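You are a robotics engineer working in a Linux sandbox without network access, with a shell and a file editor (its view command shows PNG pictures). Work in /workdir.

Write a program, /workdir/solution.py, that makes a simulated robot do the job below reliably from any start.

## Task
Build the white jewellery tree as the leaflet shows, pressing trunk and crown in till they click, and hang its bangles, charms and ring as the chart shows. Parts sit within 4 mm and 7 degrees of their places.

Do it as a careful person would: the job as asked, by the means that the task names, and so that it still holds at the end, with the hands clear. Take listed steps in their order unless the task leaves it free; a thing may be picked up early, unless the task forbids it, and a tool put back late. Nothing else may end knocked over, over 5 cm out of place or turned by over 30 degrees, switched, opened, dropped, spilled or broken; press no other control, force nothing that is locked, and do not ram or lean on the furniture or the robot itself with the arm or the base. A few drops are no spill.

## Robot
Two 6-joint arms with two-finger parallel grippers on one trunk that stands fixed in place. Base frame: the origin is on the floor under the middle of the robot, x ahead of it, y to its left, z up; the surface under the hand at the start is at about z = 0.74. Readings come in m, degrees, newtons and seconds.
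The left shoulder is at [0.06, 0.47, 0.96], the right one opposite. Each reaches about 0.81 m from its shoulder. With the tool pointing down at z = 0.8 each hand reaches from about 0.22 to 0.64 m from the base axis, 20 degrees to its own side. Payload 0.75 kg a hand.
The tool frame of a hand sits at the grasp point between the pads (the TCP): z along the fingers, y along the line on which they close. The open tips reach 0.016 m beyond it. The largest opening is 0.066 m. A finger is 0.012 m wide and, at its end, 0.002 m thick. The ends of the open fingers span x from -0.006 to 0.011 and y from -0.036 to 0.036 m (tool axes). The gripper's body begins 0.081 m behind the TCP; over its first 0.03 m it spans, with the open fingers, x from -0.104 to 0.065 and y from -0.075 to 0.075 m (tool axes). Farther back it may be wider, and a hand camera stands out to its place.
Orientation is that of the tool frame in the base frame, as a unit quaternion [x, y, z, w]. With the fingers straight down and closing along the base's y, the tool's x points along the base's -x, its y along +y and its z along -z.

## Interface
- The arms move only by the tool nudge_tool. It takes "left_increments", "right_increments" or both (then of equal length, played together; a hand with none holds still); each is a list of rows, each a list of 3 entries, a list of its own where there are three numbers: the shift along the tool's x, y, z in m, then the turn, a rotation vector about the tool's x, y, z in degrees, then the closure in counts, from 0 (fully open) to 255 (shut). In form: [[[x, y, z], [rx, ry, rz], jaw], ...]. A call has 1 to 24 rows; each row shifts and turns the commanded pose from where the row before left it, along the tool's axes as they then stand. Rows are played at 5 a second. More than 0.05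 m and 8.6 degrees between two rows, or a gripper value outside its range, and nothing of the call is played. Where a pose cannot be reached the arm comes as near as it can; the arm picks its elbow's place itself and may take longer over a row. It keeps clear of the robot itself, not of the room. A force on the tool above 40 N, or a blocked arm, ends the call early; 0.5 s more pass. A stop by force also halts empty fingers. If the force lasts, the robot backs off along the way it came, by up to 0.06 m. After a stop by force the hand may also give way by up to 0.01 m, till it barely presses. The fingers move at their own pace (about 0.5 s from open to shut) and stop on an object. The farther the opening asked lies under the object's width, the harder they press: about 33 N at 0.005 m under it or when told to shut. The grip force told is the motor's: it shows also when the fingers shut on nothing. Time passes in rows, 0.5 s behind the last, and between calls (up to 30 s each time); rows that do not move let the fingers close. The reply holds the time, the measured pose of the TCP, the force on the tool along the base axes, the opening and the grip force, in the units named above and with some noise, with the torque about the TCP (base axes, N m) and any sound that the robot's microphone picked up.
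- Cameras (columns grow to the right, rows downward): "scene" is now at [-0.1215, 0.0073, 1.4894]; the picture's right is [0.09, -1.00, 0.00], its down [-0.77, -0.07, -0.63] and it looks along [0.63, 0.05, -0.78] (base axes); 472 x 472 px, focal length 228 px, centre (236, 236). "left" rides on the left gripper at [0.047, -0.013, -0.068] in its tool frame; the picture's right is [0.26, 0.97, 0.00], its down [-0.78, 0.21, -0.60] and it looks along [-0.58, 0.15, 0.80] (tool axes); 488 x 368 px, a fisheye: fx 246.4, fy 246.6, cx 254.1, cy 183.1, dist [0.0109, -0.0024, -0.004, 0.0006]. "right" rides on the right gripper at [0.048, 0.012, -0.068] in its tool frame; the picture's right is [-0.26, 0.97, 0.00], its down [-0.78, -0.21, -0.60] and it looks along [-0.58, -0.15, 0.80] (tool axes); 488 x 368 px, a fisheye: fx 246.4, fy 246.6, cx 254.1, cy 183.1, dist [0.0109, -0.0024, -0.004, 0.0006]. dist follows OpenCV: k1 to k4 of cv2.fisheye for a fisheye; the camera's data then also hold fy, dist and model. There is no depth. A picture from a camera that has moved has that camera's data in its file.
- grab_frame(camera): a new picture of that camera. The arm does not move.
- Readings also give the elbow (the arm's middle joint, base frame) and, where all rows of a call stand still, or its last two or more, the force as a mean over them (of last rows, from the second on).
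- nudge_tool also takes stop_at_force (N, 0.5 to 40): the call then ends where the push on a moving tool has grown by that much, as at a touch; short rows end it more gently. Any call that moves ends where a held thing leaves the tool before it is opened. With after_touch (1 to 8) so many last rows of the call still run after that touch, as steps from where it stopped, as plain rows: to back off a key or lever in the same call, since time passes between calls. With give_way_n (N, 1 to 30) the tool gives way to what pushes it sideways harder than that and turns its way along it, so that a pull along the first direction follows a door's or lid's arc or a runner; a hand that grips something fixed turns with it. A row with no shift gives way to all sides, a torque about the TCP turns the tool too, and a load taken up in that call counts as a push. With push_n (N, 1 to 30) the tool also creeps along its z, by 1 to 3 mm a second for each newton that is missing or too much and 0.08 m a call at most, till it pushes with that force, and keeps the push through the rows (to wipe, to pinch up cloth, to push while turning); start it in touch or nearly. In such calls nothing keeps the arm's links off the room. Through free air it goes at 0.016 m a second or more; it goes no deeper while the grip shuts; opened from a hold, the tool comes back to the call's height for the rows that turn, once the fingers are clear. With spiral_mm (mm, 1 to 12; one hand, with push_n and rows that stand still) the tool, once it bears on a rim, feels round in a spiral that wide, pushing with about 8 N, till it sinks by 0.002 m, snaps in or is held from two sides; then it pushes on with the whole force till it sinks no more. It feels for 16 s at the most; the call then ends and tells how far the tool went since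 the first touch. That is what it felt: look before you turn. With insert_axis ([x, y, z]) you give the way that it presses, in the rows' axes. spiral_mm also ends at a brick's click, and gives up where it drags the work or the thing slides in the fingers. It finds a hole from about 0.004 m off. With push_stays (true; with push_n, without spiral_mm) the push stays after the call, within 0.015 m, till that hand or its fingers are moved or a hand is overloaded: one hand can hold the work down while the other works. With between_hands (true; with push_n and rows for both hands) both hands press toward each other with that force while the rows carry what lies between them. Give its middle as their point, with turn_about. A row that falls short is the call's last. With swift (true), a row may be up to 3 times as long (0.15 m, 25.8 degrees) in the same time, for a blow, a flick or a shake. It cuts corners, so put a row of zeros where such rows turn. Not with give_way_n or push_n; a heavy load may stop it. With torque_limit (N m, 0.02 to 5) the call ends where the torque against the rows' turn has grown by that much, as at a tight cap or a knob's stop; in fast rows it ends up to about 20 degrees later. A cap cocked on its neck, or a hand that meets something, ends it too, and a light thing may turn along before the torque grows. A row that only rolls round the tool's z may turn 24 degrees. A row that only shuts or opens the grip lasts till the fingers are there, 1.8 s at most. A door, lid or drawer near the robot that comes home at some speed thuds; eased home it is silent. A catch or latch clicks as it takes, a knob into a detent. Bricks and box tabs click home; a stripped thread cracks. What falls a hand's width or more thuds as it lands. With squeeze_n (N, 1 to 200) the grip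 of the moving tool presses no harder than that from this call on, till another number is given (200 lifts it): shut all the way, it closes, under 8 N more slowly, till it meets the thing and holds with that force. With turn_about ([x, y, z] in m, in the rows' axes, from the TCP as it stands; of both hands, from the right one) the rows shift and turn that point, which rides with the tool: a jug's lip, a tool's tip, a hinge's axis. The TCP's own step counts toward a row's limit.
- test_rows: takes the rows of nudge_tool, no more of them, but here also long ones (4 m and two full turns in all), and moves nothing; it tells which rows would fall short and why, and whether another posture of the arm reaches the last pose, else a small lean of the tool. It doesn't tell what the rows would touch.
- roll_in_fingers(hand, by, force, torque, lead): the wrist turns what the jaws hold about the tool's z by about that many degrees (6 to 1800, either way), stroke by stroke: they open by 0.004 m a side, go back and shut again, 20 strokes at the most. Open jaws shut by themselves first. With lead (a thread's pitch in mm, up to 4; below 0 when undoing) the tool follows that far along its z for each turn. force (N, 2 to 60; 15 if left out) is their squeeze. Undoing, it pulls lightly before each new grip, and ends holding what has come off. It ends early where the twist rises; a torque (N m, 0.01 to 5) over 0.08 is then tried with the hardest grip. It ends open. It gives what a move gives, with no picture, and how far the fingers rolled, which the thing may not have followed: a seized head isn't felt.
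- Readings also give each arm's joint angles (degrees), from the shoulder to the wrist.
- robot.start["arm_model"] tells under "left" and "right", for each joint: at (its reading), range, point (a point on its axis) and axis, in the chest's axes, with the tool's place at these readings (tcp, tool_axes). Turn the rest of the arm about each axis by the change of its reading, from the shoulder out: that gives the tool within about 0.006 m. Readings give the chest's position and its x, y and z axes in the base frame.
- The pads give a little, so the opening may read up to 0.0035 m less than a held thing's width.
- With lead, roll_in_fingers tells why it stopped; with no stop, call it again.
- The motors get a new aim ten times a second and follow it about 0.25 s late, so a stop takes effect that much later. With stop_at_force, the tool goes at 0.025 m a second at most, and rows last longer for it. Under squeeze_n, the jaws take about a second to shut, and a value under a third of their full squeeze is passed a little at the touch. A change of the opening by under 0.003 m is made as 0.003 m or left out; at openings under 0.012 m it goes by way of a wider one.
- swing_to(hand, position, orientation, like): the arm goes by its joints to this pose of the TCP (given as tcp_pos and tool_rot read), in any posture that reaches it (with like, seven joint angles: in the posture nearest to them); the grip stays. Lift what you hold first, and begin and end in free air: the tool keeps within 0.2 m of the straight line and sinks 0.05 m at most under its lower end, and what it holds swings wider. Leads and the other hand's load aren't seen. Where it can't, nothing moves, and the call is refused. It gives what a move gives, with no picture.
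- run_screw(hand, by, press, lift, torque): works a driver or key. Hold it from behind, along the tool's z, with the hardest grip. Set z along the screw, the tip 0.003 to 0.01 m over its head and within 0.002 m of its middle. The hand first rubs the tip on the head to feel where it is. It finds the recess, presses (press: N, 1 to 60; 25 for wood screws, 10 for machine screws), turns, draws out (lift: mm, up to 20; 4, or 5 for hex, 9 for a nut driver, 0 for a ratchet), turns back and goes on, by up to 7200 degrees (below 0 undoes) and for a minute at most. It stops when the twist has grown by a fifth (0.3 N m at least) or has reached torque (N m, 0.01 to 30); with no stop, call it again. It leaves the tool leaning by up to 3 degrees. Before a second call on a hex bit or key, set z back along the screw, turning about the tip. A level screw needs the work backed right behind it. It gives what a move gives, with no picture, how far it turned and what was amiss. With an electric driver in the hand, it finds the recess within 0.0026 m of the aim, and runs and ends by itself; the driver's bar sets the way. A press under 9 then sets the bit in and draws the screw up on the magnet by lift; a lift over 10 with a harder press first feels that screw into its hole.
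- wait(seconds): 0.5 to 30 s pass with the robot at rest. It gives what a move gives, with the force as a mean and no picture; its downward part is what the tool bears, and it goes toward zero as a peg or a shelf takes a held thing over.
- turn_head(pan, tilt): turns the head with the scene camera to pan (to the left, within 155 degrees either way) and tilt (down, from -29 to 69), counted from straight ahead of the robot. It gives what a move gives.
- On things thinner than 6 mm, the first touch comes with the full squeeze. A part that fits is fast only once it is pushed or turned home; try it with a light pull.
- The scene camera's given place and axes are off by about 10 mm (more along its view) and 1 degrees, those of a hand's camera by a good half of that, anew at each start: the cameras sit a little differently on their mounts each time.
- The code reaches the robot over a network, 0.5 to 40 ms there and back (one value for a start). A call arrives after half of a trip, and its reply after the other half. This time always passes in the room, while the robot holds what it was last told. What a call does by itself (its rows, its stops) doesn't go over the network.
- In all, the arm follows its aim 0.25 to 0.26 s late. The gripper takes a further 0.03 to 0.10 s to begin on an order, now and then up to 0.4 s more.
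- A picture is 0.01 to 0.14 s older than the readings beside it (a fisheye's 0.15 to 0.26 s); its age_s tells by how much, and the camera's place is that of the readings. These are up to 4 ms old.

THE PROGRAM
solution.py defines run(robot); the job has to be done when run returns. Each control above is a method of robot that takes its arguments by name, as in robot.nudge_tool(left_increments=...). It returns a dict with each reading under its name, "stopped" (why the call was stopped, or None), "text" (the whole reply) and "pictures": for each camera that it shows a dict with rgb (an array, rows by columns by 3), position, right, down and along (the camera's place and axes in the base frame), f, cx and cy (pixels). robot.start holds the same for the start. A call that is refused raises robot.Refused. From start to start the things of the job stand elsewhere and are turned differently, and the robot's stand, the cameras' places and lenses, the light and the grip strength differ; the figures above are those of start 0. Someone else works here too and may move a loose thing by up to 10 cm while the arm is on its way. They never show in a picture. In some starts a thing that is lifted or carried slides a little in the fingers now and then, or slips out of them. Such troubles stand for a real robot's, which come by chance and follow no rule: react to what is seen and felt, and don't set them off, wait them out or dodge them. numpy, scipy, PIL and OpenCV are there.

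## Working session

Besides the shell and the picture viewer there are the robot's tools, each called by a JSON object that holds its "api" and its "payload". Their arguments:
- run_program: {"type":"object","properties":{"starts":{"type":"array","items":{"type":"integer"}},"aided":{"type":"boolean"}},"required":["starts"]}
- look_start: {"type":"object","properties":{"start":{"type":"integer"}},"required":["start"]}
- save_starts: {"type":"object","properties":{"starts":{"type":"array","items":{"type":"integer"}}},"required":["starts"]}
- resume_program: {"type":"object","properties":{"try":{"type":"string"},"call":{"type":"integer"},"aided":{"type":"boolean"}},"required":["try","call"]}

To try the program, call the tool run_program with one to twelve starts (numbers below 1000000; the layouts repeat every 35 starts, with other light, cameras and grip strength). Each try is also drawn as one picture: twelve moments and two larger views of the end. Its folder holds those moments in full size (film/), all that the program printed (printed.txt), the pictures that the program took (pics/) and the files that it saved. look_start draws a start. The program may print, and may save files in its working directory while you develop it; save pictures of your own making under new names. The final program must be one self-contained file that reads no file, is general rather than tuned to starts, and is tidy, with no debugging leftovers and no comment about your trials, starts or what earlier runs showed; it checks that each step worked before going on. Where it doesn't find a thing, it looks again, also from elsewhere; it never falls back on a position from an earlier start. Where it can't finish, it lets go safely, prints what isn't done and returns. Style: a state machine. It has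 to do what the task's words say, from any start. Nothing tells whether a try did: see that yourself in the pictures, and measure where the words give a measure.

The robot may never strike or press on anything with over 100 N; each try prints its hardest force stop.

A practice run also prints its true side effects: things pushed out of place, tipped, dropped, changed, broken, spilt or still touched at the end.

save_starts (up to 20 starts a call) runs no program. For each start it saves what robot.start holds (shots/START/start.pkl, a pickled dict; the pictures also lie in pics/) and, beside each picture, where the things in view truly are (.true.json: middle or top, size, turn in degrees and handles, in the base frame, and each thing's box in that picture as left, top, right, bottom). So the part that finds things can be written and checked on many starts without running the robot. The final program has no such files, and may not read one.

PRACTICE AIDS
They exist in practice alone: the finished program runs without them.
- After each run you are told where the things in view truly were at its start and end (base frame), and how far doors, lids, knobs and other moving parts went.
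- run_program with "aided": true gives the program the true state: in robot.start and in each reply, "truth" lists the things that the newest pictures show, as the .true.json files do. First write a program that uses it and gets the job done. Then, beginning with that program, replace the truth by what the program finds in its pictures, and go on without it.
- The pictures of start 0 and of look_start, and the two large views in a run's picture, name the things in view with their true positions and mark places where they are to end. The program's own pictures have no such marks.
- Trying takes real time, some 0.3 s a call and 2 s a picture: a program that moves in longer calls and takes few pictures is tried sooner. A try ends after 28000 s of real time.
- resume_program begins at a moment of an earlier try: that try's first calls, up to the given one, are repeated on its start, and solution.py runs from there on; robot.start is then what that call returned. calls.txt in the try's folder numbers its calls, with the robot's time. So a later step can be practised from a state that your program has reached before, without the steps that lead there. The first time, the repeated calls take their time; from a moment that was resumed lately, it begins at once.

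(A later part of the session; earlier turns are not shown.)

```bash
cd /workdir; cat src/kin.py; cat src/vision.py
```

```text
import math
import numpy as np
import cv2
from scipy.spatial.transform import Rotation

# ---------------------------------------------------------------- geometry

EX, EY, EZ = np.eye(3)
rad, deg = np.radians, np.degrees
norm = np.linalg.norm


def unit(v):
    v = np.asarray(v, float)
    return v / (norm(v, axis=-1, keepdims=True) + 1e-12)


def rot(v):
    """Rotation matrix of a rotation vector."""
    return cv2.Rodrigues(np.asarray(v, float).reshape(3, 1))[0]


def rotvec(R):
    w = 0.5 * np.array([R[2, 1] - R[1, 2], R[0, 2] - R[2, 0], R[1, 0] - R[0, 1]])
    s, c = norm(w), 0.5 * (R[0, 0] + R[1, 1] + R[2, 2] - 1)
    if c < -0.99:
        return Rotation.from_matrix(R[:3, :3]).as_rotvec()
    return w * (math.atan2(s, c) / s if s > 1e-12 else 1.0)


def pose(p=(0, 0, 0), R=None):
    T = np.eye(4)
    T[:3, 3] = p
    if R is not None:
        T[:3, :3] = R
    return T


def inv(T):
    return pose(-T[:3, :3].T @ T[:3, 3], T[:3, :3].T)


def apply(T, points):
    return np.asarray(points, float) @ T[:3, :3].T + T[:3, 3]


def shifted(T, d):
    return pose(T[:3, 3] + d, T[:3, :3])


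def yawed(p, degrees):
    return pose(p, rot(EZ * rad(degrees)))


def frame(z, x_hint):
    """Axes with the given z, and x as near to the hint as can be."""
    z = unit(z)
    y = unit(np.cross(z, x_hint))
    return np.column_stack([np.cross(y, z), y, z])


def gap(A, B):
    """Distance (m) and angle (degrees) between two poses."""
    return norm(A[:3, 3] - B[:3, 3]), deg(norm(rotvec(A[:3, :3].T @ B[:3, :3])))


def blend(A, B, s):
    return pose(A[:3, 3] + s * (B[:3, 3] - A[:3, 3]),
                A[:3, :3] @ rot(s * rotvec(A[:3, :3].T @ B[:3, :3])))


# -------------------------------------------------------------- kinematics

HANDS = ("left", "right")
SIDE = {"left": -1.0, "right": 1.0}
SHOULDER = {"left": np.array([0.06, 0.47, 0.96]), "right": np.array([0.06, -0.47, 0.96])}
UPPER, UPPER_LEAN = math.hypot(0.05955, 0.3), math.atan2(0.05955, 0.3)
FOREARM, HAND_LENGTH = 0.3, 0.1998
JOINT_LOW = rad([-175, -104, 2, -175, -105, -175])
JOINT_HIGH = rad([175, 70, 178, 175, 126, 175])


def axis_turns(axis, a):
    c, s = np.cos(a), np.sin(a)
    i, j = (axis + 1) % 3, (axis + 2) % 3
    R = np.zeros(np.shape(a) + (3, 3))
    R[..., axis, axis] = 1
    R[..., i, i] = R[..., j, j] = c
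    R[..., j, i], R[..., i, j] = s, -s
    return R


def chain(hand, q):
    """Elbow, wrist, forearm axes and tool pose for one or many sets of joint angles."""
    q, s = np.asarray(q, float), SIDE[hand]
    upper = axis_turns(2, s * q[..., 0]) @ axis_turns(1, q[..., 1])
    elbow = SHOULDER[hand] + upper @ np.array([0.05955, 0, 0.3])
    fore = upper @ axis_turns(1, q[..., 2]) @ axis_turns(2, s * q[..., 3])
    wrist = elbow + FOREARM * fore[..., 2]
    R = fore @ axis_turns(1, q[..., 4]) @ axis_turns(2, s * q[..., 5])
    T = np.zeros(q.shape[:-1] + (4, 4))
    T[..., :3, :3], T[..., :3, 3], T[..., 3, 3] = R, wrist + HAND_LENGTH * R[..., 2], 1
    return elbow, wrist, fore, T


def forward(hand, q):
    return chain(hand, q)[3]


def postures(hand, T, margin=rad(3)):
    """The elbow-up joint solutions (none to two) of a tool pose."""
    s = SIDE[hand]
    w = T[:3, 3] - HAND_LENGTH * T[:3, 2] - SHOULDER[hand]
    r, d = math.hypot(w[0], w[1]), norm(w)
    c = (d * d - UPPER ** 2 - FOREARM ** 2) / (2 * UPPER * FOREARM)
    if abs(c) > 0.985:
        return []
    bend = math.acos(c)
    lean = math.atan2(r, w[2]) - math.atan2(FOREARM * math.sin(bend), UPPER + FOREARM * c)
    head = [s * math.atan2(w[1], w[0]), lean - UPPER_LEAN, bend + UPPER_LEAN]
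    M = (axis_turns(2, s * head[0]) @ axis_turns(1, head[1] + head[2])).T @ T[:3, :3]
    pitch = math.acos(min(1.0, max(-1.0, M[2, 2])))
    found = []
    for k in (1, -1):
        q = np.array(head + [s * math.atan2(k * M[1, 2], k * M[0, 2]), k * pitch,
                             s * math.atan2(k * M[2, 1], -k * M[2, 0])])
        if np.all(q > JOINT_LOW + margin) and np.all(q < JOINT_HIGH - margin):
            found.append(q)
    return found


def jacobian(hand, q):
    """Tool speed (linear, angular; base axes) for each joint's speed."""
    elbow, wrist, fore, T = chain(hand, q)
    s = SIDE[hand]
    level = axis_turns(2, s * q[0])[:, 1]
    axes = np.array([s * EZ, level, level, s * fore[:, 2], fore[:, 1], s * T[:3, 2]])
    points = np.array([SHOULDER[hand], SHOULDER[hand], elbow, wrist, wrist, wrist])
    return np.hstack([np.cross(axes, T[:3, 3] - points), axes]).T


def read_joints(hand, reply):
    """The joint angles that best agree with all the rounded readings of one reply."""
    told = rad(np.array(reply[hand + "_joint angles"], float)[[0, 1, 3, 4, 5, 6]])
    elbow, _, _, T = chain(hand, told)
    J = jacobian(hand, told)
    elbow_slopes = np.zeros((3, 6))
    elbow_slopes[:, :2] = np.cross(J[3:, :2].T, elbow - SHOULDER[hand]).T
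    turn = rotvec(Rotation.from_quat(reply[hand + "_tool_rot"]).as_matrix() @ T[:3, :3].T)
    A = np.vstack([J[:3] / 1.2e-4, J[3:] / 8e-4, elbow_slopes / 5e-5, np.eye(6) / 6e-4])
    b = np.r_[(reply[hand + "_tcp_pos"] - T[:3, 3]) / 1.2e-4, turn / 8e-4,
              (reply[hand + "_elbow"] - elbow) / 5e-5, np.zeros(6)]
    return told + np.linalg.lstsq(A, b, rcond=None)[0]

# ------------------------------------------------------------ shape models

WHITE, WOOD, MAT, DARK, VIVID, ANY = range(6)


def cross(a, b):
    return np.stack([a[..., 1] * b[..., 2] - a[..., 2] * b[..., 1],
                     a[..., 2] * b[..., 0] - a[..., 0] * b[..., 2],
                     a[..., 0] * b[..., 1] - a[..., 1] * b[..., 0]], -1)


def dot(a, b):
    return np.einsum("...i,...i->...", a, b)


class Shape:
    """Solids (rods and boxes) and samples of the outlines that they show. Built in mm.

    A sample holds its place, tangent, outward direction, the normal of its face,
    a signed radius (for the outline of a rod), its spacing and the material inside.
    """

    def __init__(self, spacing=2.5):
        self.spacing = spacing
        self.samples = np.zeros((0, 15))
        self.rods = np.zeros((0, 8))
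        self.boxes = np.zeros((0, 6))

    def _sample(self, places, tangent, out, face, radius, spacing, material):
        rows = np.zeros((len(places), 15))
        rows[:, 0:3], rows[:, 3:6], rows[:, 6:9], rows[:, 9:12] = places / 1e3, tangent, out, face
        rows[:, 12], rows[:, 13], rows[:, 14] = radius / 1e3, spacing / 1e3, material
        self.samples = np.vstack([self.samples, rows])

    def _along(self, a, b):
        n = max(2, int(min(norm(b - a) / self.spacing + 0.437, 60)))
        return (np.arange(n) + 0.5) / n, norm(b - a) / n

    def line(self, a, b, out, face, material):
        a, b = np.array(a, float), np.array(b, float)
        s, spacing = self._along(a, b)
        self._sample(a + s[:, None] * (b - a), unit(b - a), out, face, 0, spacing, material)

    def circle(self, centre, axis, radius, material, outward=1, face=None, count=20):
        axes = frame(axis, (0.31, 0.9, 0.2))
        turn = np.arange(count)[:, None] * 2 * np.pi / count
        out = np.cos(turn) * axes[:, 0] + np.sin(turn) * axes[:, 1]
        self._sample(centre + radius * out, np.cross(axes[:, 2], out), outward * out,
                     axes[:, 2] if face is None else face, 0, 2 * np.pi * radius / count, material)

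    def rod(self, a, b, ra, rb=None, material=WHITE):
        a, b, rb = np.array(a, float), np.array(b, float), ra if rb is None else rb
        self.rods = np.vstack([self.rods, np.r_[a, b, ra, rb] / 1e3])
        if material is not None:
            s, spacing = self._along(a, b)
            for side in (1, -1):
                self._sample(a + s[:, None] * (b - a), unit(b - a), 0, 0,
                             side * (ra + s * (rb - ra)), spacing, material)

    def drum(self, a, b, ra, rb=None):
        """A rod with flat ends."""
        self.rod(a, b, ra, rb)
        self.circle(np.array(a), np.subtract(a, b), ra, WHITE, face=0)
        self.circle(np.array(b), np.subtract(b, a), ra if rb is None else rb, WHITE, face=0)

    def ball(self, centre, radius):
        turn = np.arange(6)[:, None] * 2.4
        height = (np.arange(6)[:, None] + 0.5) / 6
        tangents = np.hstack([np.sqrt(1 - height ** 2) * np.hstack([np.cos(turn), np.sin(turn)]), height])
        for side in (1, -1):
            self._sample(np.tile(np.array(centre, float), (6, 1)), tangents, 0, 0, side * radius,
                         radius * 0.8, WHITE)

    def limb(self, points, first, last):
        """A chain of rods that tapers from the first radius to a round tip."""
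        radii = np.linspace(first, last, len(points))
        for k in range(len(points) - 1):
            self.rod(points[k], points[k + 1], radii[k], radii[k + 1])
        self.ball(points[-1], last)

    def peg(self, half_x, half_y, length):
        """A square wooden peg under the origin."""
        self.block(0, 0, half_x, half_y, -length, 0, ANY, top=False)
        for u, v, hu, hv in ((EX, EY, half_x, half_y), (EY, EX, half_y, half_x)):
            for side in (1, -1):
                middle = side * hu * u - length * EZ
                self.line(middle - hv * v, middle + hv * v, side * u, -EZ, ANY)

    def outline(self, centre, half_x, half_y, material, yaw=0.0, outward=1):
        """A level rectangle; with outward -1 it is the mouth of a hole."""
        R = rot(EZ * rad(yaw))
        for u, v, hu, hv in ((R[:, 0], R[:, 1], half_x, half_y), (R[:, 1], R[:, 0], half_y, half_x)):
            for side in (1, -1):
                middle = np.array(centre) + side * hu * u
                self.line(middle - hv * v, middle + hv * v, outward * side * u, EZ, material)

    def block(self, x, y, half_x, half_y, low, high, material, top=True, foot=True):
        self.boxes = np.vstack([self.boxes, np.array([x, y, (low + high) / 2, half_x, half_y,
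                                                      (high - low) / 2]) / 1e3])
        if material is None:
            return
        if top:
            self.outline((x, y, high), half_x, half_y, material)
        for u, v, hu, hv in ((EX, EY, half_x, half_y), (EY, EX, half_y, half_x)) if foot else ():
            for side in (1, -1):
                middle = np.array([x, y, low]) + side * hu * u
                self.line(middle - hv * v, middle + hv * v, -EZ, side * u, material)
                for end in (1, -1):
                    corner = middle + end * hv * v
                    self.line(corner, corner + EZ * (high - low), end * v, side * u, material)


class Node:
    """A frame whose pose in its parent is known to within a covariance; it may carry a shape."""

    def __init__(self, local, shape=None, parent=None, name=""):
        self.local, self.shape, self.parent, self.name = local.copy(), shape, parent, name
        self.cov = None

    @property
    def T(self):
        return self.local if self.parent is None else self.parent.T @ self.local

    def doubt(self, mm, degrees):
        self.cov = np.diag(np.r_[np.ones(3) * mm / 1e3, rad(np.ones(3) * degrees)] ** 2 + 1e-12)
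        return self

    def attach(self, parent):
        self.local = self.T if parent is None else inv(parent.T) @ self.T
        self.parent = parent

    def lineage(self):
        return [self] + (self.parent.lineage() if self.parent else [])


def hidden(eye, points, bodies, shrink=0.0004):
    """Which of the points lie behind a solid of the bodies, seen from the eye."""
    out = np.zeros(len(points), bool)
    for body in bodies:
        back = inv(body.T)
        o = apply(back, eye)
        d = (points - eye) @ back[:3, :3].T
        rods, boxes = body.shape.rods, body.shape.boxes
        dd = dot(d, d)[:, None]
        if len(rods):
            centre, axis = (rods[:, 0:3] + rods[:, 3:6]) / 2 - o, rods[:, 3:6] - rods[:, 0:3]
            half = norm(axis, axis=1) / 2
            along = d @ centre.T
            i, k = np.nonzero(dot(centre, centre) - along ** 2 / dd < half ** 2 + rods[:, 6:8].max(1) ** 2)
            axis, c, ray, h = axis[k] / (2 * half[k, None]), centre[k], d[i], half[k] - shrink
            h0, dh = -dot(c, axis), dot(ray, axis) + 1e-12
            t1, t2 = (-h - h0) / dh, (h - h0) / dh
            low, high = np.maximum(np.minimum(t1, t2), 0), np.minimum(np.maximum(t1, t2), 1)
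            p0, dp = -c - h0[:, None] * axis, ray - dh[:, None] * axis
            t = np.clip(-dot(p0, dp) / (dot(dp, dp) + 1e-12), low, high)
            radius = rods[k, 6] + (rods[k, 7] - rods[k, 6]) * (0.5 + (h0 + t * dh) / (2 * half[k]))
            out[i[(low < high) & (norm(p0 + t[:, None] * dp, axis=1) < radius - shrink)]] = True
        if len(boxes):
            centre, half = boxes[:, :3] - o, boxes[:, 3:] - shrink
            i, k = np.nonzero(dot(centre, centre) - (d @ centre.T) ** 2 / dd < dot(half, half))
            t1, t2 = (centre[k] - half[k]) / (d[i] + 1e-12), (centre[k] + half[k]) / (d[i] + 1e-12)
            low, high = np.minimum(t1, t2).max(1), np.maximum(t1, t2).min(1)
            out[i[np.maximum(low, 0) < np.minimum(high, 1)]] = True
    return out


# ---------------------------------------------------------------- pictures

def ramp(x, zero, one):
    return np.clip((x - zero) / (one - zero), 0, 1)


def sample_image(image, uv):
    shape = uv.shape[:-1]
    flat = uv.reshape(-1, 2).astype(np.float32)
    width = 512
    padded = np.zeros((len(flat) // width + 1) * width * 2, np.float32).reshape(-1, 2)
    padded[:len(flat)] = flat
    got = cv2.remap(image, padded.reshape(-1, width, 2), None, cv2.INTER_LINEAR,
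                    borderMode=cv2.BORDER_REPLICATE)
    return got.reshape((-1,) + image.shape[2:])[:len(flat)].reshape(shape + image.shape[2:])


class View:
    """One picture, its lens and the frame of its camera."""

    def __init__(self, picture, node=None, balance=(1, 1, 1)):
        self.raw = np.asarray(picture["rgb"], np.float32)
        self.focal = np.array([picture["f"], picture.get("fy", picture["f"])], float)
        self.centre = np.array([picture["cx"], picture["cy"]], float) - PIXEL_SHIFT
        self.dist = np.array(picture["dist"], float) if picture.get("model") == "fisheye" else None
        self.told = pose(picture["position"], frame(picture["along"], picture["right"]))
        self.node = node or Node(self.told)
        self.size = np.array(self.raw.shape[1::-1])
        self.clear = np.zeros(self.raw.shape[:2], np.uint8)
        self.clear[2:-2, 2:-2] = 1
        if self.dist is not None:
            v, u = np.indices(self.clear.shape)
            self.clear[np.hypot(u - self.centre[0], v - self.centre[1]) > 1.02 * self.focal[0]] = 0
        self.set_balance(balance)

    def set_balance(self, balance):
        self.rgb = cv2.GaussianBlur(self.raw, (0, 0), 0.6) * np.array(balance, np.float32)
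        r, g, b = np.moveaxis(self.rgb + 6, 2, 0)
        self.value = (r + g + b) / 3 - 6
        self.warmth, self.tint = np.log(r / b), np.log(g * g / (r * b))
        plain = ramp(np.abs(self.tint), 0.3, 0.15)
        self.materials = np.dstack([
            plain * ramp(self.warmth, 0.30, 0.17) * ramp(self.warmth, -0.2, -0.08) * ramp(self.value, 35, 60),
            plain * ramp(self.warmth, 0.12, 0.3),
            plain * ramp(self.warmth, 0.0, -0.12),
            ramp(self.value, 70, 40),
            ramp(np.log(self.rgb.max(2) + 6) - np.log(self.rgb.min(2) + 6), 0.3, 0.6),
            np.ones_like(r)]).astype(np.float32)
        self._oriented = {}

    def pixels(self, local):
        """Picture places of points given in the camera's frame."""
        if self.dist is None:
            return local[..., :2] / np.maximum(local[..., 2:], 1e-3) * self.focal + self.centre
        r = np.hypot(local[..., 0], local[..., 1]) + 1e-12
        a = np.arctan2(r, local[..., 2])
        s, k = np.minimum(a * a, 1.7), self.dist
        bent = a * (1 + s * (k[0] + s * (k[1] + s * (k[2] + s * k[3]))))
        return local[..., :2] * (bent / r)[..., None] * self.focal + self.centre

    def project(self, points):
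        return self.pixels(apply(inv(self.node.T), points))

    def rays(self, uv):
        xy = (np.asarray(uv, float) - self.centre) / self.focal
        if self.dist is None:
            local = unit(np.concatenate([xy, np.ones_like(xy[..., :1])], -1))
        else:
            bent = a = norm(xy, axis=-1, keepdims=True) + 1e-12
            for _ in range(4):
                a = bent / np.polyval(np.r_[self.dist[::-1], 1], a * a)
            local = np.concatenate([xy / bent * np.sin(a), np.cos(a)], -1)
        return local @ self.node.T[:3, :3].T

    def on_plane(self, uv, z):
        eye, rays = self.node.T[:3, 3], self.rays(uv)
        return eye + rays * (z - eye[2]) / np.minimum(rays[..., 2:], -1e-3)

    def cells(self, uv):
        """Row and column indices of picture places, held within the picture."""
        at = np.clip(np.rint(uv), 0, self.size - 1).astype(np.intp)
        return at[..., 1], at[..., 0]

    def shows(self, uv):
        return self.clear[self.cells(uv)] > 0

    def oriented(self, blur):
        """Nearness to an edge, for each of eight directions of its normal."""
        if blur not in self._oriented:
            level = np.log(self.rgb + 25)
            gx, gy = cv2.Sobel(level, -1, 1, 0) / 8, cv2.Sobel(level, -1, 0, 1) / 8
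            maps = []
            for turn in np.arange(8) * np.pi / 8:
                c, s = np.float32(np.cos(turn)), np.float32(np.sin(turn))
                across, along = gx * c + gy * s, gy * c - gx * s
                e = np.maximum(np.sqrt(dot(across, across)) - 1.5 * np.sqrt(dot(along, along)) - 0.01, 0)
                e = e / (e + 0.08) * self.clear
                if blur > 1:
                    e = cv2.dilate(e, np.ones((3, 3), np.uint8), iterations=int(blur) // 2)
                maps.append(cv2.GaussianBlur(e, (0, 0), 0.6 * blur))
            self._oriented[blur] = np.array(maps)
        return self._oriented[blur]


class Outline:
    """The samples of one body's outline that one view should show."""

    def __init__(self, view, body, occluders, pick=None):
        self.view, self.body = view, body
        T, camera = body.T, view.node.T
        relative = inv(camera) @ T
        self.index = np.arange(len(body.shape.samples)) if pick is None else pick
        rows, R = body.shape.samples[self.index], relative[:3, :3].T
        centre, tangent, radius = apply(relative, rows[:, 0:3]), rows[:, 3:6] @ R, rows[:, 12]
        aside = cross(tangent, centre)
        reach = norm(aside, axis=1) + 1e-9
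        aside /= reach[:, None]
        sine = np.clip(np.abs(radius) / reach, 0, 0.9)
        point = (centre + aside * (radius * np.sqrt(1 - sine ** 2))[:, None]
                 + cross(tangent, aside) * (np.abs(radius) * sine)[:, None])
        out = rows[:, 6:9] @ R + aside * np.sign(radius)[:, None]
        uv = view.pixels(point)
        keep = np.ones(len(rows), bool)
        if pick is None:
            keep = (view.shows(uv) & (point[:, 2] > 0.005) & (sine < 0.8)
                    & (dot(rows[:, 9:12] @ R, unit(point)) <= -0.1 * norm(rows[:, 9:12], axis=1)))
            if keep.any():
                keep[keep] = ~hidden(camera[:3, 3], apply(camera, point[keep]), occluders)
        rows, point, tangent, out = rows[keep], point[keep], tangent[keep], out[keep]
        self.index, self.uv, self.points = self.index[keep], uv[keep], apply(camera, point)
        slope = (view.pixels(point[:, None] + 1e-6 * np.eye(3)) - self.uv[:, None]) / 1e-6
        run = np.einsum("ni,nij->nj", tangent, slope)
        self.normal = unit(run[:, ::-1] * [1, -1])
        self.normal *= np.where(np.einsum("ni,nij,nj->n", out, slope, self.normal) < 0, -1, 1)[:, None]
        self.gradient = np.einsum("nij,nj->ni", slope, self.normal) @ camera[:3, :3].T
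        self.weight = np.minimum(norm(run, axis=1) * rows[:, 13] / 5, 1)
        self.material = rows[:, 14].astype(int)

    def find_edges(self, reach, most=4):
        """Offsets (px) and merits of the likeliest edges along each sample's normal."""
        view, steps = self.view, np.arange(-reach - 1.5, reach + 1.6, 0.5)
        line = self.uv[:, None] + steps[:, None] * self.normal[:, None]
        beside = (self.normal[:, ::-1] * [1, -1])[:, None]
        colour = sample_image(view.rgb, np.array([line - beside, line, line + beside])).mean(0)
        change = norm(colour[:, 2:] - colour[:, :-2], axis=2)
        before, here, after = change[:, :-2], change[:, 1:-1], change[:, 2:]
        contrast = np.maximum(here - 1.5, 0) / (colour[:, 2:-2].mean(2) + 25)
        line, normal = line[:, 2:-2], self.normal[:, None]
        fitting = view.materials[view.cells(line - 1.6 * normal) + (self.material[:, None],)]
        merit = ((here >= before) & (here > after) & view.shows(line)) \
            * contrast ** 2 / (contrast ** 2 + 0.07 ** 2) * (0.15 + 0.85 * fitting)
        place = steps[2:-2] + 0.25 * (before - after) / np.minimum(before - 2 * here + after, -1e-6)
        best = np.argsort(-merit, axis=1)[:, :most]
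        self.merit = np.take_along_axis(merit, best, 1)
        self.offset = np.clip(np.take_along_axis(place, best, 1), -reach - 2, reach + 2)
        return self

    def slopes(self, node):
        """How the samples move along their normals as the node moves in its own axes."""
        sign = (node in self.body.lineage()) - (node in self.view.node.lineage())
        if not sign:
            return np.zeros((len(self.uv), 6))
        T = node.T
        return sign * np.hstack([self.gradient @ T[:3, :3],
                                 cross(self.points - T[:3, 3], self.gradient) @ T[:3, :3]])

    def support(self, within=1.0):
        """For each sample, how well an edge bears it out (0 to 1)."""
        return (self.merit * np.exp(-0.5 * (self.offset / within) ** 2)).max(1)


def assign(offset, merit, moved, spread):
    """Soft choice among each sample's edges: the offset aimed at and the trust in it."""
    share = merit * np.exp(-0.5 * ((offset - moved[:, None]) / spread) ** 2)
    total = share.sum(1)
    return (share * offset).sum(1) / (total + 1e-9), total / (total + 0.15)


def twist(T):
    return np.r_[T[:3, 3], rotvec(T)]


def fit(pairs, free, occluders, reaches=(8, 4, 2.5), noise=0.7):
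    """Move the free nodes till the outlines of (view, body) pairs lie on edges.

    Each node's pose and covariance at the call are its prior. Gives the outlines
    at the end and the joint covariance of the nodes.
    """
    priors = [inv(node.local) for node in free]
    stiffness = np.zeros((6 * len(free),) * 2)
    for k, node in enumerate(free):
        stiffness[6 * k:6 * k + 6, 6 * k:6 * k + 6] = np.linalg.inv(node.cov)
    outlines, normal = [], stiffness
    for reach in reaches:
        outlines = [o.find_edges(reach) for o in (Outline(v, b, occluders) for v, b in pairs) if len(o.uv)]
        if not outlines:
            break
        J = np.vstack([np.hstack([o.slopes(node) for node in free]) for o in outlines])
        offset, merit = np.vstack([o.offset for o in outlines]), np.vstack([o.merit for o in outlines])
        weight = np.concatenate([o.weight for o in outlines])
        pull = stiffness @ np.concatenate([twist(p @ node.local) for p, node in zip(priors, free)])
        step = np.zeros(6 * len(free))
        for spread in np.geomspace(reach / 2, max(0.5, reach / 6), 8):
            aim, trust = assign(offset, merit, J @ step, spread)
            w = weight * trust / max(noise, 0.7 * spread) ** 2
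            normal = (J.T * w) @ J + stiffness
            step = np.linalg.solve(normal, J.T @ (w * aim) - pull)
        for k, node in enumerate(free):
            node.local = node.local @ pose(step[6 * k:6 * k + 3], rot(step[6 * k + 3:6 * k + 6]))
        for o, moved in zip(outlines, np.split(J @ step, np.cumsum([len(o.uv) for o in outlines]))):
            o.offset -= moved[:, None]
            o.uv = o.uv + moved[:, None] * o.normal
    return outlines, np.linalg.inv(normal)


def agreement(outlines, body=None, view=None):
    """The share of the outlines that edges bear out, and their weight."""
    chosen = [o for o in outlines if body in (None, o.body) and view in (None, o.view)]
    total = sum(o.weight.sum() for o in chosen)
    return sum((o.weight * o.support()).sum() for o in chosen) / (total + 1e-6), total


def direction_bins(normal):
    return np.rint(np.arctan2(normal[..., 1], normal[..., 0]) * 8 / np.pi).astype(np.intp) % 8


def search(outlines, node, steps, blur):
    """Edge scores of the outlines for each of many small steps of one node."""
    score = np.zeros(len(steps))
    for o in outlines:
        sign = (node in o.body.lineage()) - (node in o.view.node.lineage())
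        if not sign or not len(o.uv):
            continue
        every = max(1, len(o.uv) // 150)
        local = apply(inv(node.T), o.points[::every])
        moved = local + sign * (steps[:, None, :3] + cross(steps[:, None, 3:], local[None]))
        cells = o.view.cells(o.view.pixels(apply(inv(o.view.node.T) @ node.T, moved)))
        score += every * o.view.oriented(blur)[(direction_bins(o.normal[::every]),) + cells] @ o.weight[::every]
    return score


def grid(*axes):
    return np.stack(np.meshgrid(*axes, indexing="ij"), -1).reshape(-1, len(axes))


PIXEL_SHIFT = 0.5
```

```bash
cd /workdir; cat exp/basic.py; cat exp/e4.py; cat mk.sh; cat tmp/lib.py; cat tmp/pm.py; cat tmp/par.json
```

```text
import pickle,time,os
CAMPOS={'left':np.array([0.047,-0.013,-0.068]),'right':np.array([0.048,0.012,-0.068])}
class X:
    def __init__(s,robot):
        s.r=robot; s.log=[]; s.last=robot.start; s.rec('start',{},robot.start)
        s.cmd={h:s.T(h) for h in HANDS}; s.jaw={h:0 for h in HANDS}
    def rec(s,name,args,rep):
        s.log.append(dict(name=name,args=args,rep=rep,cmd={h:v.copy() for h,v in getattr(s,'cmd',{}).items()},wall=time.time()))
    def call(s,name,**a):
        rep=getattr(s.r,name)(**a)
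        if 'left_tcp_pos' in rep: s.last=rep
        rep=dict(rep)
        if name!='grab_frame':
            rep['npics']=list(rep.get('pictures',{}).keys()); rep['pictures']={}
        else: rep['pictures']={k:dict(v) for k,v in rep['pictures'].items()}
        s.rec(name,a,rep); return rep
    def T(s,h): return pose(s.last[h+'_tcp_pos'],Rotation.from_quat(s.last[h+'_tool_rot']).as_matrix())
    def q(s,h): return rad(np.array(s.last[h+'_joint angles'])[[0,1,3,4,5,6]])
    def rows(s,h,Ts,step=0.04,ang=7.5):
        out=[];A=s.cmd[h]
        for B in Ts:
            d,a=gap(A,B); n=max(1,int(np.ceil(max(d/step,a/ang))));P=A
            for i in range(1,n+1):
                Q=blend(A,B,i/n);D=inv(P)@Q
                out.append([D[:3,3].tolist(),deg(rotvec(D)).tolist(),s.jaw[h]]);P=Q
            A=B
        s.cmd[h]=A.copy();return out
    def line(s,h,Ts,step=0.04,ang=7.5,still=0,**k):
        R=s.rows(h,Ts,step,ang)+[[[0,0,0],[0,0,0],s.jaw[h]]]*still
        for i in range(0,len(R),24):
            rep=s.call('nudge_tool',**{h+'_increments':R[i:i+24]},**k)
            if rep['stopped']: print('STOP',rep['stopped']);break
        return rep
    def joint(s,h,T,q1=None,**k):
        q0=s.q(h)
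        c=postures(h,s.cmd[h],-0.1)
        if c: q0=min(c,key=lambda q:norm(q-s.q(h)))
        if q1 is None:
            c=postures(h,T)
            if not c: print('no ik',T[:3,3]);return None
            q1=min(c,key=lambda q:norm(q-q0))
        n=int(np.ceil(np.abs(q1-q0).max()/rad(4)))+1
        return s.line(h,[forward(h,q0+(q1-q0)*i/n) for i in range(1,n+1)],step=0.049,ang=8.5,**k)
    def pic(s,c): return s.call('grab_frame',camera=c)
    def save(s,n='log.pkl'): pickle.dump(s.log,open(n,'wb'))
    def err(s,h):
        T=s.T(h);return np.round((T[:3,3]-s.cmd[h][:3,3])*1e3,1),np.round(deg(rotvec(T[:3,:3]@s.cmd[h][:3,:3].T)),2)
def camT(h):
    s=SIDE[h]; z=unit([-0.58,-0.15*s,0.80]); R=frame(z,[-0.26*s,0.97,0]); return pose(CAMPOS[h],R)
def lookpose(h,eye,at,q0,prefer=None):
    best=None
    for a in range(0,360,10):
        z=unit(np.array(at)-eye); R=frame(z,[0.1,1,0.05])@rot(EZ*rad(a))
        T=pose(eye,R)@inv(camT(h))
        for q in postures(h,T,rad(8)):
            c=norm(q-q0)
            if best is None or c<best[0]: best=(c,T,q)
    return best
import sys
def aim(p,az,pitch,up=False):
    z=np.array([np.cos(rad(az))*np.cos(rad(pitch)),np.sin(rad(az))*np.cos(rad(pitch)),-np.sin(rad(pitch))])
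    return pose(p,frame(z,(1 if up else -1)*(EZ+[np.cos(rad(az)),np.sin(rad(az)),0])))
def run(robot):
    x=X(robot);sys.stdout=open('out.txt','w');park=rad([-15,-20,95,0,80,0])
    y=[t for t in robot.start['truth'] if t['name'].startswith('yellow')][0]['centre']
    def visit(h,T,lift=0.1):
        if not postures(h,T) or not postures(h,shifted(T,[0,0,lift])): print('skip',T[:3,3]);return
        x.joint(h,shifted(T,[0,0,lift]));x.line(h,[T],still=2);x.pic(h);x.line(h,[shifted(T,[0,0,lift])])
    try:
        for h in HANDS: x.joint(h,None,park)
        x.pic('scene')
        if y[0]>0.5:
            L={'left':[((.32,.24,.83),-10,50),((.33,.2,.87),10,55),((.4,.24,.88),-10,60),((.46,.24,.88),-10,55),((.52,.24,.88),-15,55),((.45,.36,.84),-70,50),((.32,.1,.84),-20,50),((.32,.0,.85),-30,50),((.46,.1,.89),-80,60),((.55,.1,.86),-20,50)],
               'right':[((.32,-.26,.84),0,45),((.32,-.3,.84),25,50),((.32,-.16,.84),20,50),((.32,-.06,.85),25,50),((.43,-.47,.82),70,55),((.5,-.46,.83),80,55),((.37,-.37,.83),10,55),((.55,-.16,.83),20,55),((.55,-.1,.83),60,50)]}
        else:
            L={'left':[((.31,.15,.83),-50,90),((.31,.17,.82),-90,75),((.33,.13,.85),-140,85),((.3,.05,.83),-60,85),((.3,.07,.83),-90,75),((.39,.08,.83),-50,85),((.4,.1,.83),-90,70),((.36,.07,.83),-20,75),((.55,.13,.83),-35,55),((.57,.13,.84),-35,70),((.56,.1,.84),-10,60)],
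               'right':[((.34,-.25,.85),40,90),((.33,-.3,.83),90,75),((.3,-.23,.84),0,80),((.36,-.25,.86),140,85),((.3,-.02,.83),80,75),((.38,.02,.83),50,70),((.33,-.44,.79),0,85),((.3,-.45,.79),0,70)]}
        for h in HANDS:
            for a in L[h]: visit(h,aim(*a))
            x.joint(h,aim((.42,-.47*SIDE[h],.92),0,100),still=2)
            for j in (0,50,100,150,200,255,0):
                x.jaw[h]=j;r=x.line(h,[x.cmd[h]],still=4);x.pic(h)
            x.joint(h,None,park)
        x.joint('left',aim((.42,.1,1.02),-70,40),still=2)
        for r in (0,90,170):
            x.joint('right',aim((.47,-.08,1.02),10,30)@yawed((0,0,0),r),still=2);x.pic('left');x.pic('scene')
        for i in range(12):
            r=x.call('wait',seconds=0.5);print(r['right_tcp_pos'],r['left_tcp_pos'])
    finally: x.save();sys.stdout.flush()
#!/bin/bash
cat src/kin.py exp/basic.py exp/$1.py > solution.py
import pickle,sys,time,json,os
for f in ('kin','vision'): exec(open(f'/workdir/src/{f}.py').read())
def loadpics(run):
    L=pickle.load(open(run+'/log.pkl','rb'));out=[];last=None
    for e in L:
        if 'left_tcp_pos' in e['rep']: last=e
        if e['name']=='grab_frame':
            c,p=list(e['rep']['pictures'].items())[0]; out.append(dict(cam=c,pic=p,rep=last['rep'],cmd=last['cmd']))
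    return out
def ortho(v,z,x,y,res,org=(0,0),g=0.02):
    xs=np.arange(x[1],x[0],-res);ys=np.arange(y[1],y[0],-res)
    P=grid(xs+org[0],ys+org[1],[z]).reshape(len(xs),len(ys),3)
    uv=v.project(P).astype('f');im=cv2.remap(v.raw,uv,None,cv2.INTER_CUBIC).clip(0,255).astype('u1')[...,::-1].copy()
    if g:
      for a in np.arange(np.ceil(x[0]/g),x[1]/g):
        r=int((x[1]-a*g)/res);im[r:r+1,::4]=(0,255,0);cv2.putText(im,'%d'%round(a*g*1e3),(0,r),0,0.4,(0,255,255))
      for a in np.arange(np.ceil(y[0]/g),y[1]/g):
        c=int((y[1]-a*g)/res);im[::4,c:c+1]=(0,255,0);cv2.putText(im,'%d'%round(a*g*1e3),(c,12),0,0.4,(0,255,255))
    return im
def draw(v,outs,s=2,label=''):
    im=cv2.resize(v.raw[...,::-1].astype('u1'),None,fx=s,fy=s,interpolation=cv2.INTER_CUBIC)
    for o in outs:
        if o.view is not v: continue
        sup=o.support() if hasattr(o,'merit') else np.ones(len(o.uv))
        for (u,w),k in zip(o.uv,sup):
            x,y=int((u+.5)*s),int((w+.5)*s);im[max(y-1,0):y+1,max(x-1,0):x+1]=(0,255,0) if k>0.4 else (0,0,255)
    cv2.putText(im,label,(3,20),0,0.6,(0,255,255),2);return im
def sheet(ims,name='tmp/a.png',W=2000):
    h=max(i.shape[0] for i in ims);w=max(i.shape[1] for i in ims);c=max(1,min(len(ims),W//w));r=-(-len(ims)//c)
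    M=np.zeros((h*r,w*c,3),'u1')
    for k,i in enumerate(ims): M[k//c*h:k//c*h+i.shape[0],k%c*w:k%c*w+i.shape[1]]=i
    cv2.imwrite(name,M)
np.set_printoptions(suppress=True,linewidth=170,precision=3)
# parametric models for offline measuring
PAR=dict(mat=[150,360],board=[154,364,10],h0=[-110,130,17,26],h1=[-110,20,16,26],h2=[-110,-85,15.5,26],h3=[-100,-208,15.5,26],h4=[132,162,15,26],
 rack=[8,217,131,13,26],br0=[33,-267,33,66,22],br1=[125,-267,33,66,22],cr=[-57,-322,21,30,35],
 base=[50,0,60,105,29],sock=[65,0,4.5,6],sock2=[10,0,4,4])
if os.path.exists('tmp/par.json'): PAR.update(json.load(open('tmp/par.json')))
def mk_tray(p):
    s=Shape(5)
    s.block(0,0,*p['board'][:2],0,p['board'][2],None)
    s.outline((0,0,11),*p['mat'],WOOD,outward=-1)
    for k in range(5):
        x,y,h,t=p[f'h{k}']; s.block(x,y,h,h,11,t,WOOD)
    s.outline((*p['h4'][:2],p['h4'][3]),4,4,WOOD,outward=-1)
    for k in('rack','br0','br1','cr'): s.block(*p[k][:4],11,p[k][4],WOOD)
    return s
def mk_base(p):
    s=Shape(3)
    s.block(*p['base'][:4],11,p['base'][4],WHITE,foot=False)
    for k in('sock','sock2'): s.outline((*p[k][:2],p['base'][4]),*p[k][2:],WHITE,outward=-1)
    return s
MK={'tray':(mk_tray,['mat','h0','h1','h2','h3','h4','rack','br0','br1','cr']),'base':(mk_base,['base','sock','sock2'])}
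def bundle(groups,keys,reach,fixed=(),sig=5,freecam=True):
    """groups: list of (pairs, free nodes, occluders); bodies have .name in MK"""
    idx=[(k,i) for k in keys for i in range(len(PAR[k])) if (k,i) not in fixed]
    names={b.name for g in groups for _,b in g[0]}
    base={n:MK[n][0](PAR) for n in names if n in MK};pert={}
    for g in groups:
        for b in g[2]+[b for _,b in g[0]]:
            if b.name in base: b.shape=base[b.name]
    for j,(k,i) in enumerate(idx):
        for n in base:
            if k in MK[n][1]:
                p=dict(PAR);p[k]=list(p[k]);p[k][i]+=1e-5;pert.setdefault(n,[]).append((j,MK[n][0](p)))
    H=np.eye(len(idx))/sig**2;bb=np.zeros(len(idx));tot=[]
    for pairs,free,occ in groups:
        outs,_=fit(pairs,free,occ,(reach,))
        if not outs: continue
        rows=[];W=[];A=[]
        for o in outs:
            J=np.zeros((len(o.uv),len(idx)));keep=o.body.shape
            R=o.body.T[:3,:3];g=o.gradient@R;r0=keep.samples[o.index];gn=norm(g,axis=1)
            for j,sh in pert.get(o.body.name,[]):
                d=(sh.samples[o.index]-r0)/1e-5
                J[:,j]=dot(g,d[:,:3])+gn*d[:,12]*np.sign(r0[:,12])
            aim,tr=assign(o.offset,o.merit,np.zeros(len(o.uv)),max(0.6,reach/3))
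            rows.append(np.hstack([J]+[o.slopes(n) for n in free]));W.append(tr*o.weight/0.5);A.append(aim)
        J=np.vstack(rows);W=np.concatenate(W);A=np.concatenate(A);N=(J.T*W)@J;r=J.T@(W*A);m=len(idx)
        for k,n in enumerate(free): N[m+6*k:m+6*k+6,m+6*k:m+6*k+6]+=np.linalg.inv(n.cov)
        K=N[:m,m:]@np.linalg.inv(N[m:,m:]);H+=N[:m,:m]-K@N[m:,:m];bb+=r[:m]-K@r[m:]
        tot.append((agreement(outs)[0],np.sqrt((W*A*A).sum()/W.sum())))
    d=np.linalg.solve(H,bb)*1.5
    for j,(k,i) in enumerate(idx): PAR[k][i]=float(PAR[k][i]+np.clip(d[j],-3,3))
    print('reach',reach,np.mean(tot,0),np.abs(d).max())
def showpar(keys):
    for k in keys: print(k,np.round(PAR[k],2).tolist())
def savepar(): json.dump(PAR,open('tmp/par.json','w'))
def balance_of(v,pts):
    uv=v.project(pts);ok=v.shows(uv);c=sample_image(v.raw,uv[ok]) if ok.any() else np.zeros((0,3))
    return c[(c.min(1)>70)&(c.max(1)<245)]
def getviews(run,org=(0.45,0.05),cache=True):
    P=[p for p in loadpics(run) if p['cam']!='scene'];V=[]
    for p in P:
        v=View(p['pic']);v.info=p;v.hand=p['cam'];V.append(v)
    pts=grid(org[0]+np.linspace(0.02,0.08,5),org[1]+np.linspace(-.07,.07,8),[0.769])
    for h in HANDS:
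        vs=[v for v in V if v.hand==h]
        if not vs: continue
        c=np.vstack([balance_of(v,pts) for v in vs]);bal=np.median(c.mean(1,keepdims=True)/c,0)
        op=[v for v in vs if v.info['rep'][h+'_opening']>0.064]
        m=np.percentile([v.value for v in op],85,axis=0)<62
        m=cv2.dilate(m.astype('u1'),np.ones((7,7),'u1'))
        for v in vs:
            v.set_balance(bal);v.materials=v.materials.astype('f2');v.raw=v.raw.astype('u1');v.warmth=v.tint=v.value=None
            if v in op: v.clear[m>0]=0
    if cache and os.path.exists(run+'/cams.pkl'):
        for v,T in zip(V,pickle.load(open(run+'/cams.pkl','rb'))): v.node.local=T
    return V
def savecams(run,V): pickle.dump([v.node.local for v in V],open(run+'/cams.pkl','wb'))
def locate(v,bodies):
    best=None;T0=v.node.local.copy()
    outs=[Outline(v,b,bodies) for b in bodies];a=rad(np.arange(-8,8.1,1))
    steps=grid([0],[0],[-0.012,0,0.012],a,a,rad([-4,-2,0,2,4]));sc=search(outs,v.node,steps,4)
    for t in range(4):
        s=steps[sc.argmax()];sc[norm(steps[:,3:5]-s[3:5],axis=1)<rad(1.6)]=0
        v.node.local=T0@pose(s[:3],rot(s[3:]));v.node.doubt(12,3)
        o,_=fit([(v,b) for b in bodies],[v.node],bodies,(12,8,4,2.5));g=agreement(o)[0]
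        if best is None or g>best[0]: best=(g,v.node.local.copy())
    v.node.local=best[1];return best[0]
def _b(pts): return [c for y,z in pts for c in (y,z+0.07*y)]
for k,v in dict(t0=[91,11.5,24,4.3,6,4.5,6],t1=[76,10.6,-26,4.1,5.6,4.2,5.3],t2=[61,9.8,22,3.8,4.9,3.9,4.8],
  cup=[38,15,9,18,6.5,24,4,4],arm=[55,22,50,39,5.7,5.5],tp=[14,14,14,14],ct=[0,0,0],tt=[0,0,0],
  knob=[7.4,6.5,14,17,6],bpeg=[3.5,3.5,12],
  b0=_b([(14,25),(30,28.5),(50,27.5),(70,23.5),(90,23),(105,27),(118,38),(131,53)]),b0r=[5,3],b0t=[0,104,34,8,135,40,2.6,2.2],b0u=[0,33,31,-5,34,55,2.6,2.2],
  b1=_b([(13,24),(27,28),(42,28),(60,23.5),(76,23.5),(90,29),(102,39),(113,54)]),b1r=[5,3],b1t=[0,88,34,9,117,40,2.6,2.2],
  b2=_b([(12,23),(24,28.5),(35,27),(48,25),(62,25),(74,31),(86,41),(97,55)]),b2r=[5,3],
  cs=[9,8,32,5,55,3.3,85,3,112],ca=[-31.5,36,14,55,29,65,45,63.5,58,64.5,68,73,76.5,82,4,3],ctw=[78,-5.5,12,101,6.5,-12,101,2.3,2.1],cpeg=[3.5,4.4],
  sp=[12,5,6.5,3,46],speg=[3.3,3.3,12],hs=[4.8,6.4,4.5,6,4.2,5.3,3.9,4.8,3.7,3.7],bx=[-114,46.8,215.3]).items(): PAR.setdefault(k,v)
def mk_trunk(p,i):
    L,R,ang,px,py,sx,sy=p[f't{i}'];cr,ct,r,cl,r2,cl2,hx,hy=p['cup'];ct+=p['ct'][i];a=p['arm'];s=Shape()
    s.drum((0,0,0),(0,0,L),R,R+p['tt'][i]);s.outline((0,0,L),sx,sy,WHITE,outward=-1);s.peg(px,py,p['tp'][i])
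    for k in(1,-1):
        u=k*rot(EZ*rad(ang))[:,1];P=lambda r,z:u*r+EZ*(L-z);d=p['ct'][i]
        s.rod(P(cr,ct),P(cr,ct+cl),r);s.rod(P(cr,ct+cl),P(cr,ct+cl2),r,r2);s.circle(P(cr,ct),EZ,r,WHITE);s.outline(P(cr,ct),hx,hy,WHITE,ang,-1)
        s.rod(P(0,a[0]+d),P(a[1],a[2]+d),a[4]);s.rod(P(a[1],a[2]+d),P(cr,a[3]+d),a[5])
    return s
def mk_bough(p,i):
    s=Shape();k=p['knob'];s.rod((0,0,0),(0,0,k[2]),k[0],k[1]);s.circle(np.zeros(3),-EZ,k[0],WHITE,face=0);s.ball((0,0,k[3]),k[4]);s.peg(*p['bpeg'])
    s.limb([(0,0,k[3])]+[(0,y,z) for y,z in np.reshape(p[f'b{i}'],(-1,2))],*p[f'b{i}r'])
    for t in 'tu':
        if f'b{i}{t}' in p: a=p[f'b{i}{t}'];s.limb([a[:3],a[3:6]],a[6],a[7])
    return s
def mk_crown(p):
    s=Shape();c=p['cs'];s.drum((0,0,0),(0,0,c[2]),c[0],c[1]);s.rod((0,0,c[2]),(0,0,c[6]),c[3],c[5]);s.limb([(0,0,c[6]),(0,0,c[8])],c[5],c[7]);s.peg(*p['cpeg'],p['tp'][3])
    a=p['ca'];w=p['ctw']
    for k in(1,-1):
        u=k*rot(EZ*rad(a[0]))[:,1];s.limb([(0,0,a[1])]+[u*r+EZ*z for r,z in np.reshape(a[2:14],(-1,2))],a[14],a[15])
        s.limb([(0,0,w[0]),w[1:4] if k>0 else w[4:7]],w[7],w[8])
    return s
def mk_spur(p):
    s=Shape();c=p['sp'];s.drum((0,0,0),(0,0,c[1]),c[0]);s.limb([(0,0,c[1]),(0,0,c[4])],c[2],c[3]);s.peg(*p['speg']);return s
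_mt=mk_tray
def mk_tray(p):
    s=Shape(5);s.block(0,0,*p['board'][:2],0,p['board'][2],None);s.outline((0,0,11),*p['mat'],WOOD,outward=-1)
    for k in range(5):
        x,y,h,t=p[f'h{k}']; s.block(x,y,h,h,11,t,WOOD);s.outline((x,y,t),*p['hs'][2*k:2*k+2],WOOD,outward=-1)
    for k in('rack','br0','br1','cr'): s.block(*p[k][:4],11,p[k][4],WOOD)
    return s
MK['tray']=(mk_tray,MK['tray'][1]+['hs'])
for i in range(3):
    MK[f't{i}']=(lambda p,i=i:mk_trunk(p,i),[f't{i}','cup','arm','tp','ct','tt'])
    MK[f'b{i}']=(lambda p,i=i:mk_bough(p,i),[k for k in(f'b{i}',f'b{i}r',f'b{i}t',f'b{i}u','knob','bpeg') if k in PAR])
MK['crown']=(mk_crown,['cs','ca','ctw','cpeg','tp']);MK['spur']=(mk_spur,['sp','speg'])
def scene(org):
    tray=Node(pose([org[0],org[1],.74]),mk_tray(PAR),name='tray');N=lambda n,T:Node(T,MK[n][0](PAR),tray,n)
    B=[tray,N('base',np.eye(4))]
    for i,n in enumerate(('t0','t1','t2','crown')): B.append(N(n,pose(np.r_[PAR[f'h{i}'][:2],26.2]/1e3)).doubt(.2,.4))
    for i in range(6): B.append(N(f'b{i//2}',pose(np.array([-114+46.8*i,215.3+.4,26.2+.5])/1e3,rot(-EX*rad(4)))).doubt(.4,.3))
    return B
{"mat": [152.85267283929724, 363.0423622917388], "board": [157, 367, 10], "h0": [-115, 130, 15.676884053866655, 25.931720487441343], "h1": [-114.97977515885614, 19.94664695218161, 15.01126253788791, 26.097744520158738], "h2": [-115, -84.7492402465512, 14.560339410121646, 26.60941141142955], "h3": [-104.90793805464659, -204.78305443163046, 14.048880526902702, 26.243207350311597], "h4": [125.38041179684973, 160.26407054108927, 13.962138891301793, 26.34069086591709], "rack": [2.6060894147775113, 215.25174024212134, 130.60288860349667, 13.01365224820373, 26.514649019667843], "br0": [28.452209527010698, -267, 33.59386338411071, 65.83078475096542, 22.177124063363774], "br1":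 [120.42335542518148, -267.0581366544325, 33.407414592156044, 65.77528614707491, 21.95784215945787], "cr": [-61.77950247724941, -322.611251266518, 21.337845922521186, 31.184889412649504, 32.49193185651674], "base": [40.357514917392365, 0.16146405837870795, 60.307200969769916, 102.71799787991351, 32.58963582240196], "sock": [55.343496557736515, 0.16187265210271157, 4.776342881720392, 6.410369016594135], "sock2": [0.34801285649058894, 0.1417000421293158, 3.6086338017264263, 3.7306990280884884], "t0": [90.49569623602714, 11.007283917001534, 23.902372743874718, 4.107181256081808, 6.135223882066534, 4.123146821073398, 5.625991218216825], "t1": [75.54798680379196, 10.255667535240784, -25.99418297065958, 3.4217684385859335, 5.451147891419661, 3.5875983357385723, 4.9053206681440376], "t2": [60.580404488932075, 9.507787972044733, 22.015002052978563, 2.857722593992107, 5.068999768801967, 3.0614675159845066, 4.261266333813631], "cup": [38.01831958575657, 15.975653882373674, 8.141364885211498, 18.000000000000007, 5.2516722983965005, 24.000000000000004, 3.49559895475023, 3.5025029146385678], "arm": [52.062527382896555, 25.0411544190208, 43.59914009708417, 37.28325950516799, 4.968947307059394, 4.987027046266796], "tp": [14.491797786937216, 14.47089490147673, 14.38712505243719, 13.698520477077297], "ct": [0, 0.00508882189494312, 0.039062268003649495], "tt": [-0.3197878167138088, -0.39863978304227154, -0.44649348916621723], "knob": [7.577263783234805, 7.291335738264532, 14.0, 13.052263504564444, 6.875683540710912], "bpeg": [3.5, 3.5, 12], "b0": [10.092526785926353, 23.408193119336097, 29.040998121542067, 29.47203434342947, 55.46433750643013, 31.405743810359894, 65.57145914116813, 28.354090645471217, 93.23648886644624, 28.777620667055935, 103.78814901090314, 35.95272345765726, 118.3029113818037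, 46.17619199926069, 128.29321308105605, 58.11073023724], "b0r": [4.040527386778636, 1.8713369437692071], "b0t": [0.9340168584149287, 103.41008964536364, 35.79411701790616, 8.139573505655893, 132.79505751989595, 40.15747269301215, 1.38482832393914, 1.7267333944269219], "b0u": [-1.6626842057513669, 28.559119469153888, 31.062916063477317, -4.663250228497499, 32.5207330368535, 52.50713826281246, 1.7680286882654408, 1.9123692939857322], "b1": [9.563736029219852, 23.8534132505686, 27.038676701215817, 30.34908805804377, 38.05590409068936, 31.474315654598968, 46.91272497188351, 28.323533870390367, 74.89955149895049, 28.76122632010194, 89.55448454707467, 38.637359371654455, 101.11489160635655, 45.75322558334188, 110.40664309290095, 60.36842624944221], "b1r": [3.9209663051752335, 2.255732348696088], "b1t": [1.7511425190218954, 87.0946141229465, 35.50894843107379, 7.939486562453378, 113.70947822021361, 41.358985526340064, 1.2713808332851169, 1.8073356631707014], "b2": [12.82900000690399, 24.489567017032396, 20.354829852683412, 30.791819632642778, 31.129016986968814, 27.303559960868462, 49.09915720734567, 27.87160421829353, 59.28396573037337, 28.534864143104596, 73.5032865873003, 38.1858531991776, 84.6427812297844, 45.82124927002606, 94.32013052330093, 60.19339666929736], "b2r": [4.188035739612912, 2.0136910774302312], "cs": [8.347924223100838, 8.50520224858777, 32.31021899060853, 4.3224013233833904, 55, 2.7444527795883693, 85, 2.3382269235243114, 109.7529693878684], "ca": [-31.983335386581853, 30.51927922839476, 12.371916904504424, 52.82301725741769, 28.68127808714557, 65.36249545807445, 41.90003334602868, 62.999664541715184, 57.589076750763766, 63.6889922140296, 71.0691896359099, 74.56482977728618, 76.66015509862963, 82.1467805402254, 3.292936226573082, 1.7865424270551125], "ctw":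 [71.29391046472732, -6.175491653736212, 11.785250325645372, 98.82757016338594, 6.290705815007517, -11.822804006380613, 99.45571638165941, 1.221986142271428, 1.84714223616066], "cpeg": [2.3943341860698184, 4.188210211143953], "sp": [11.282561646634486, 9.980042969363582, 8.112613613798695, 3.048733440037075, 47.802761579344896], "speg": [2.531759289267418, 4.055972673175047, 12], "hs": [5.156828523836091, 6.751027222689818, 4.484017167823778, 5.952419926517039, 3.9550987316721886, 5.077602892527182, 3.3252313328934275, 4.6113718632062906, 3.8321577386030805, 3.9178893470633978], "bx": [-114, 46.8, 215.3]}
```

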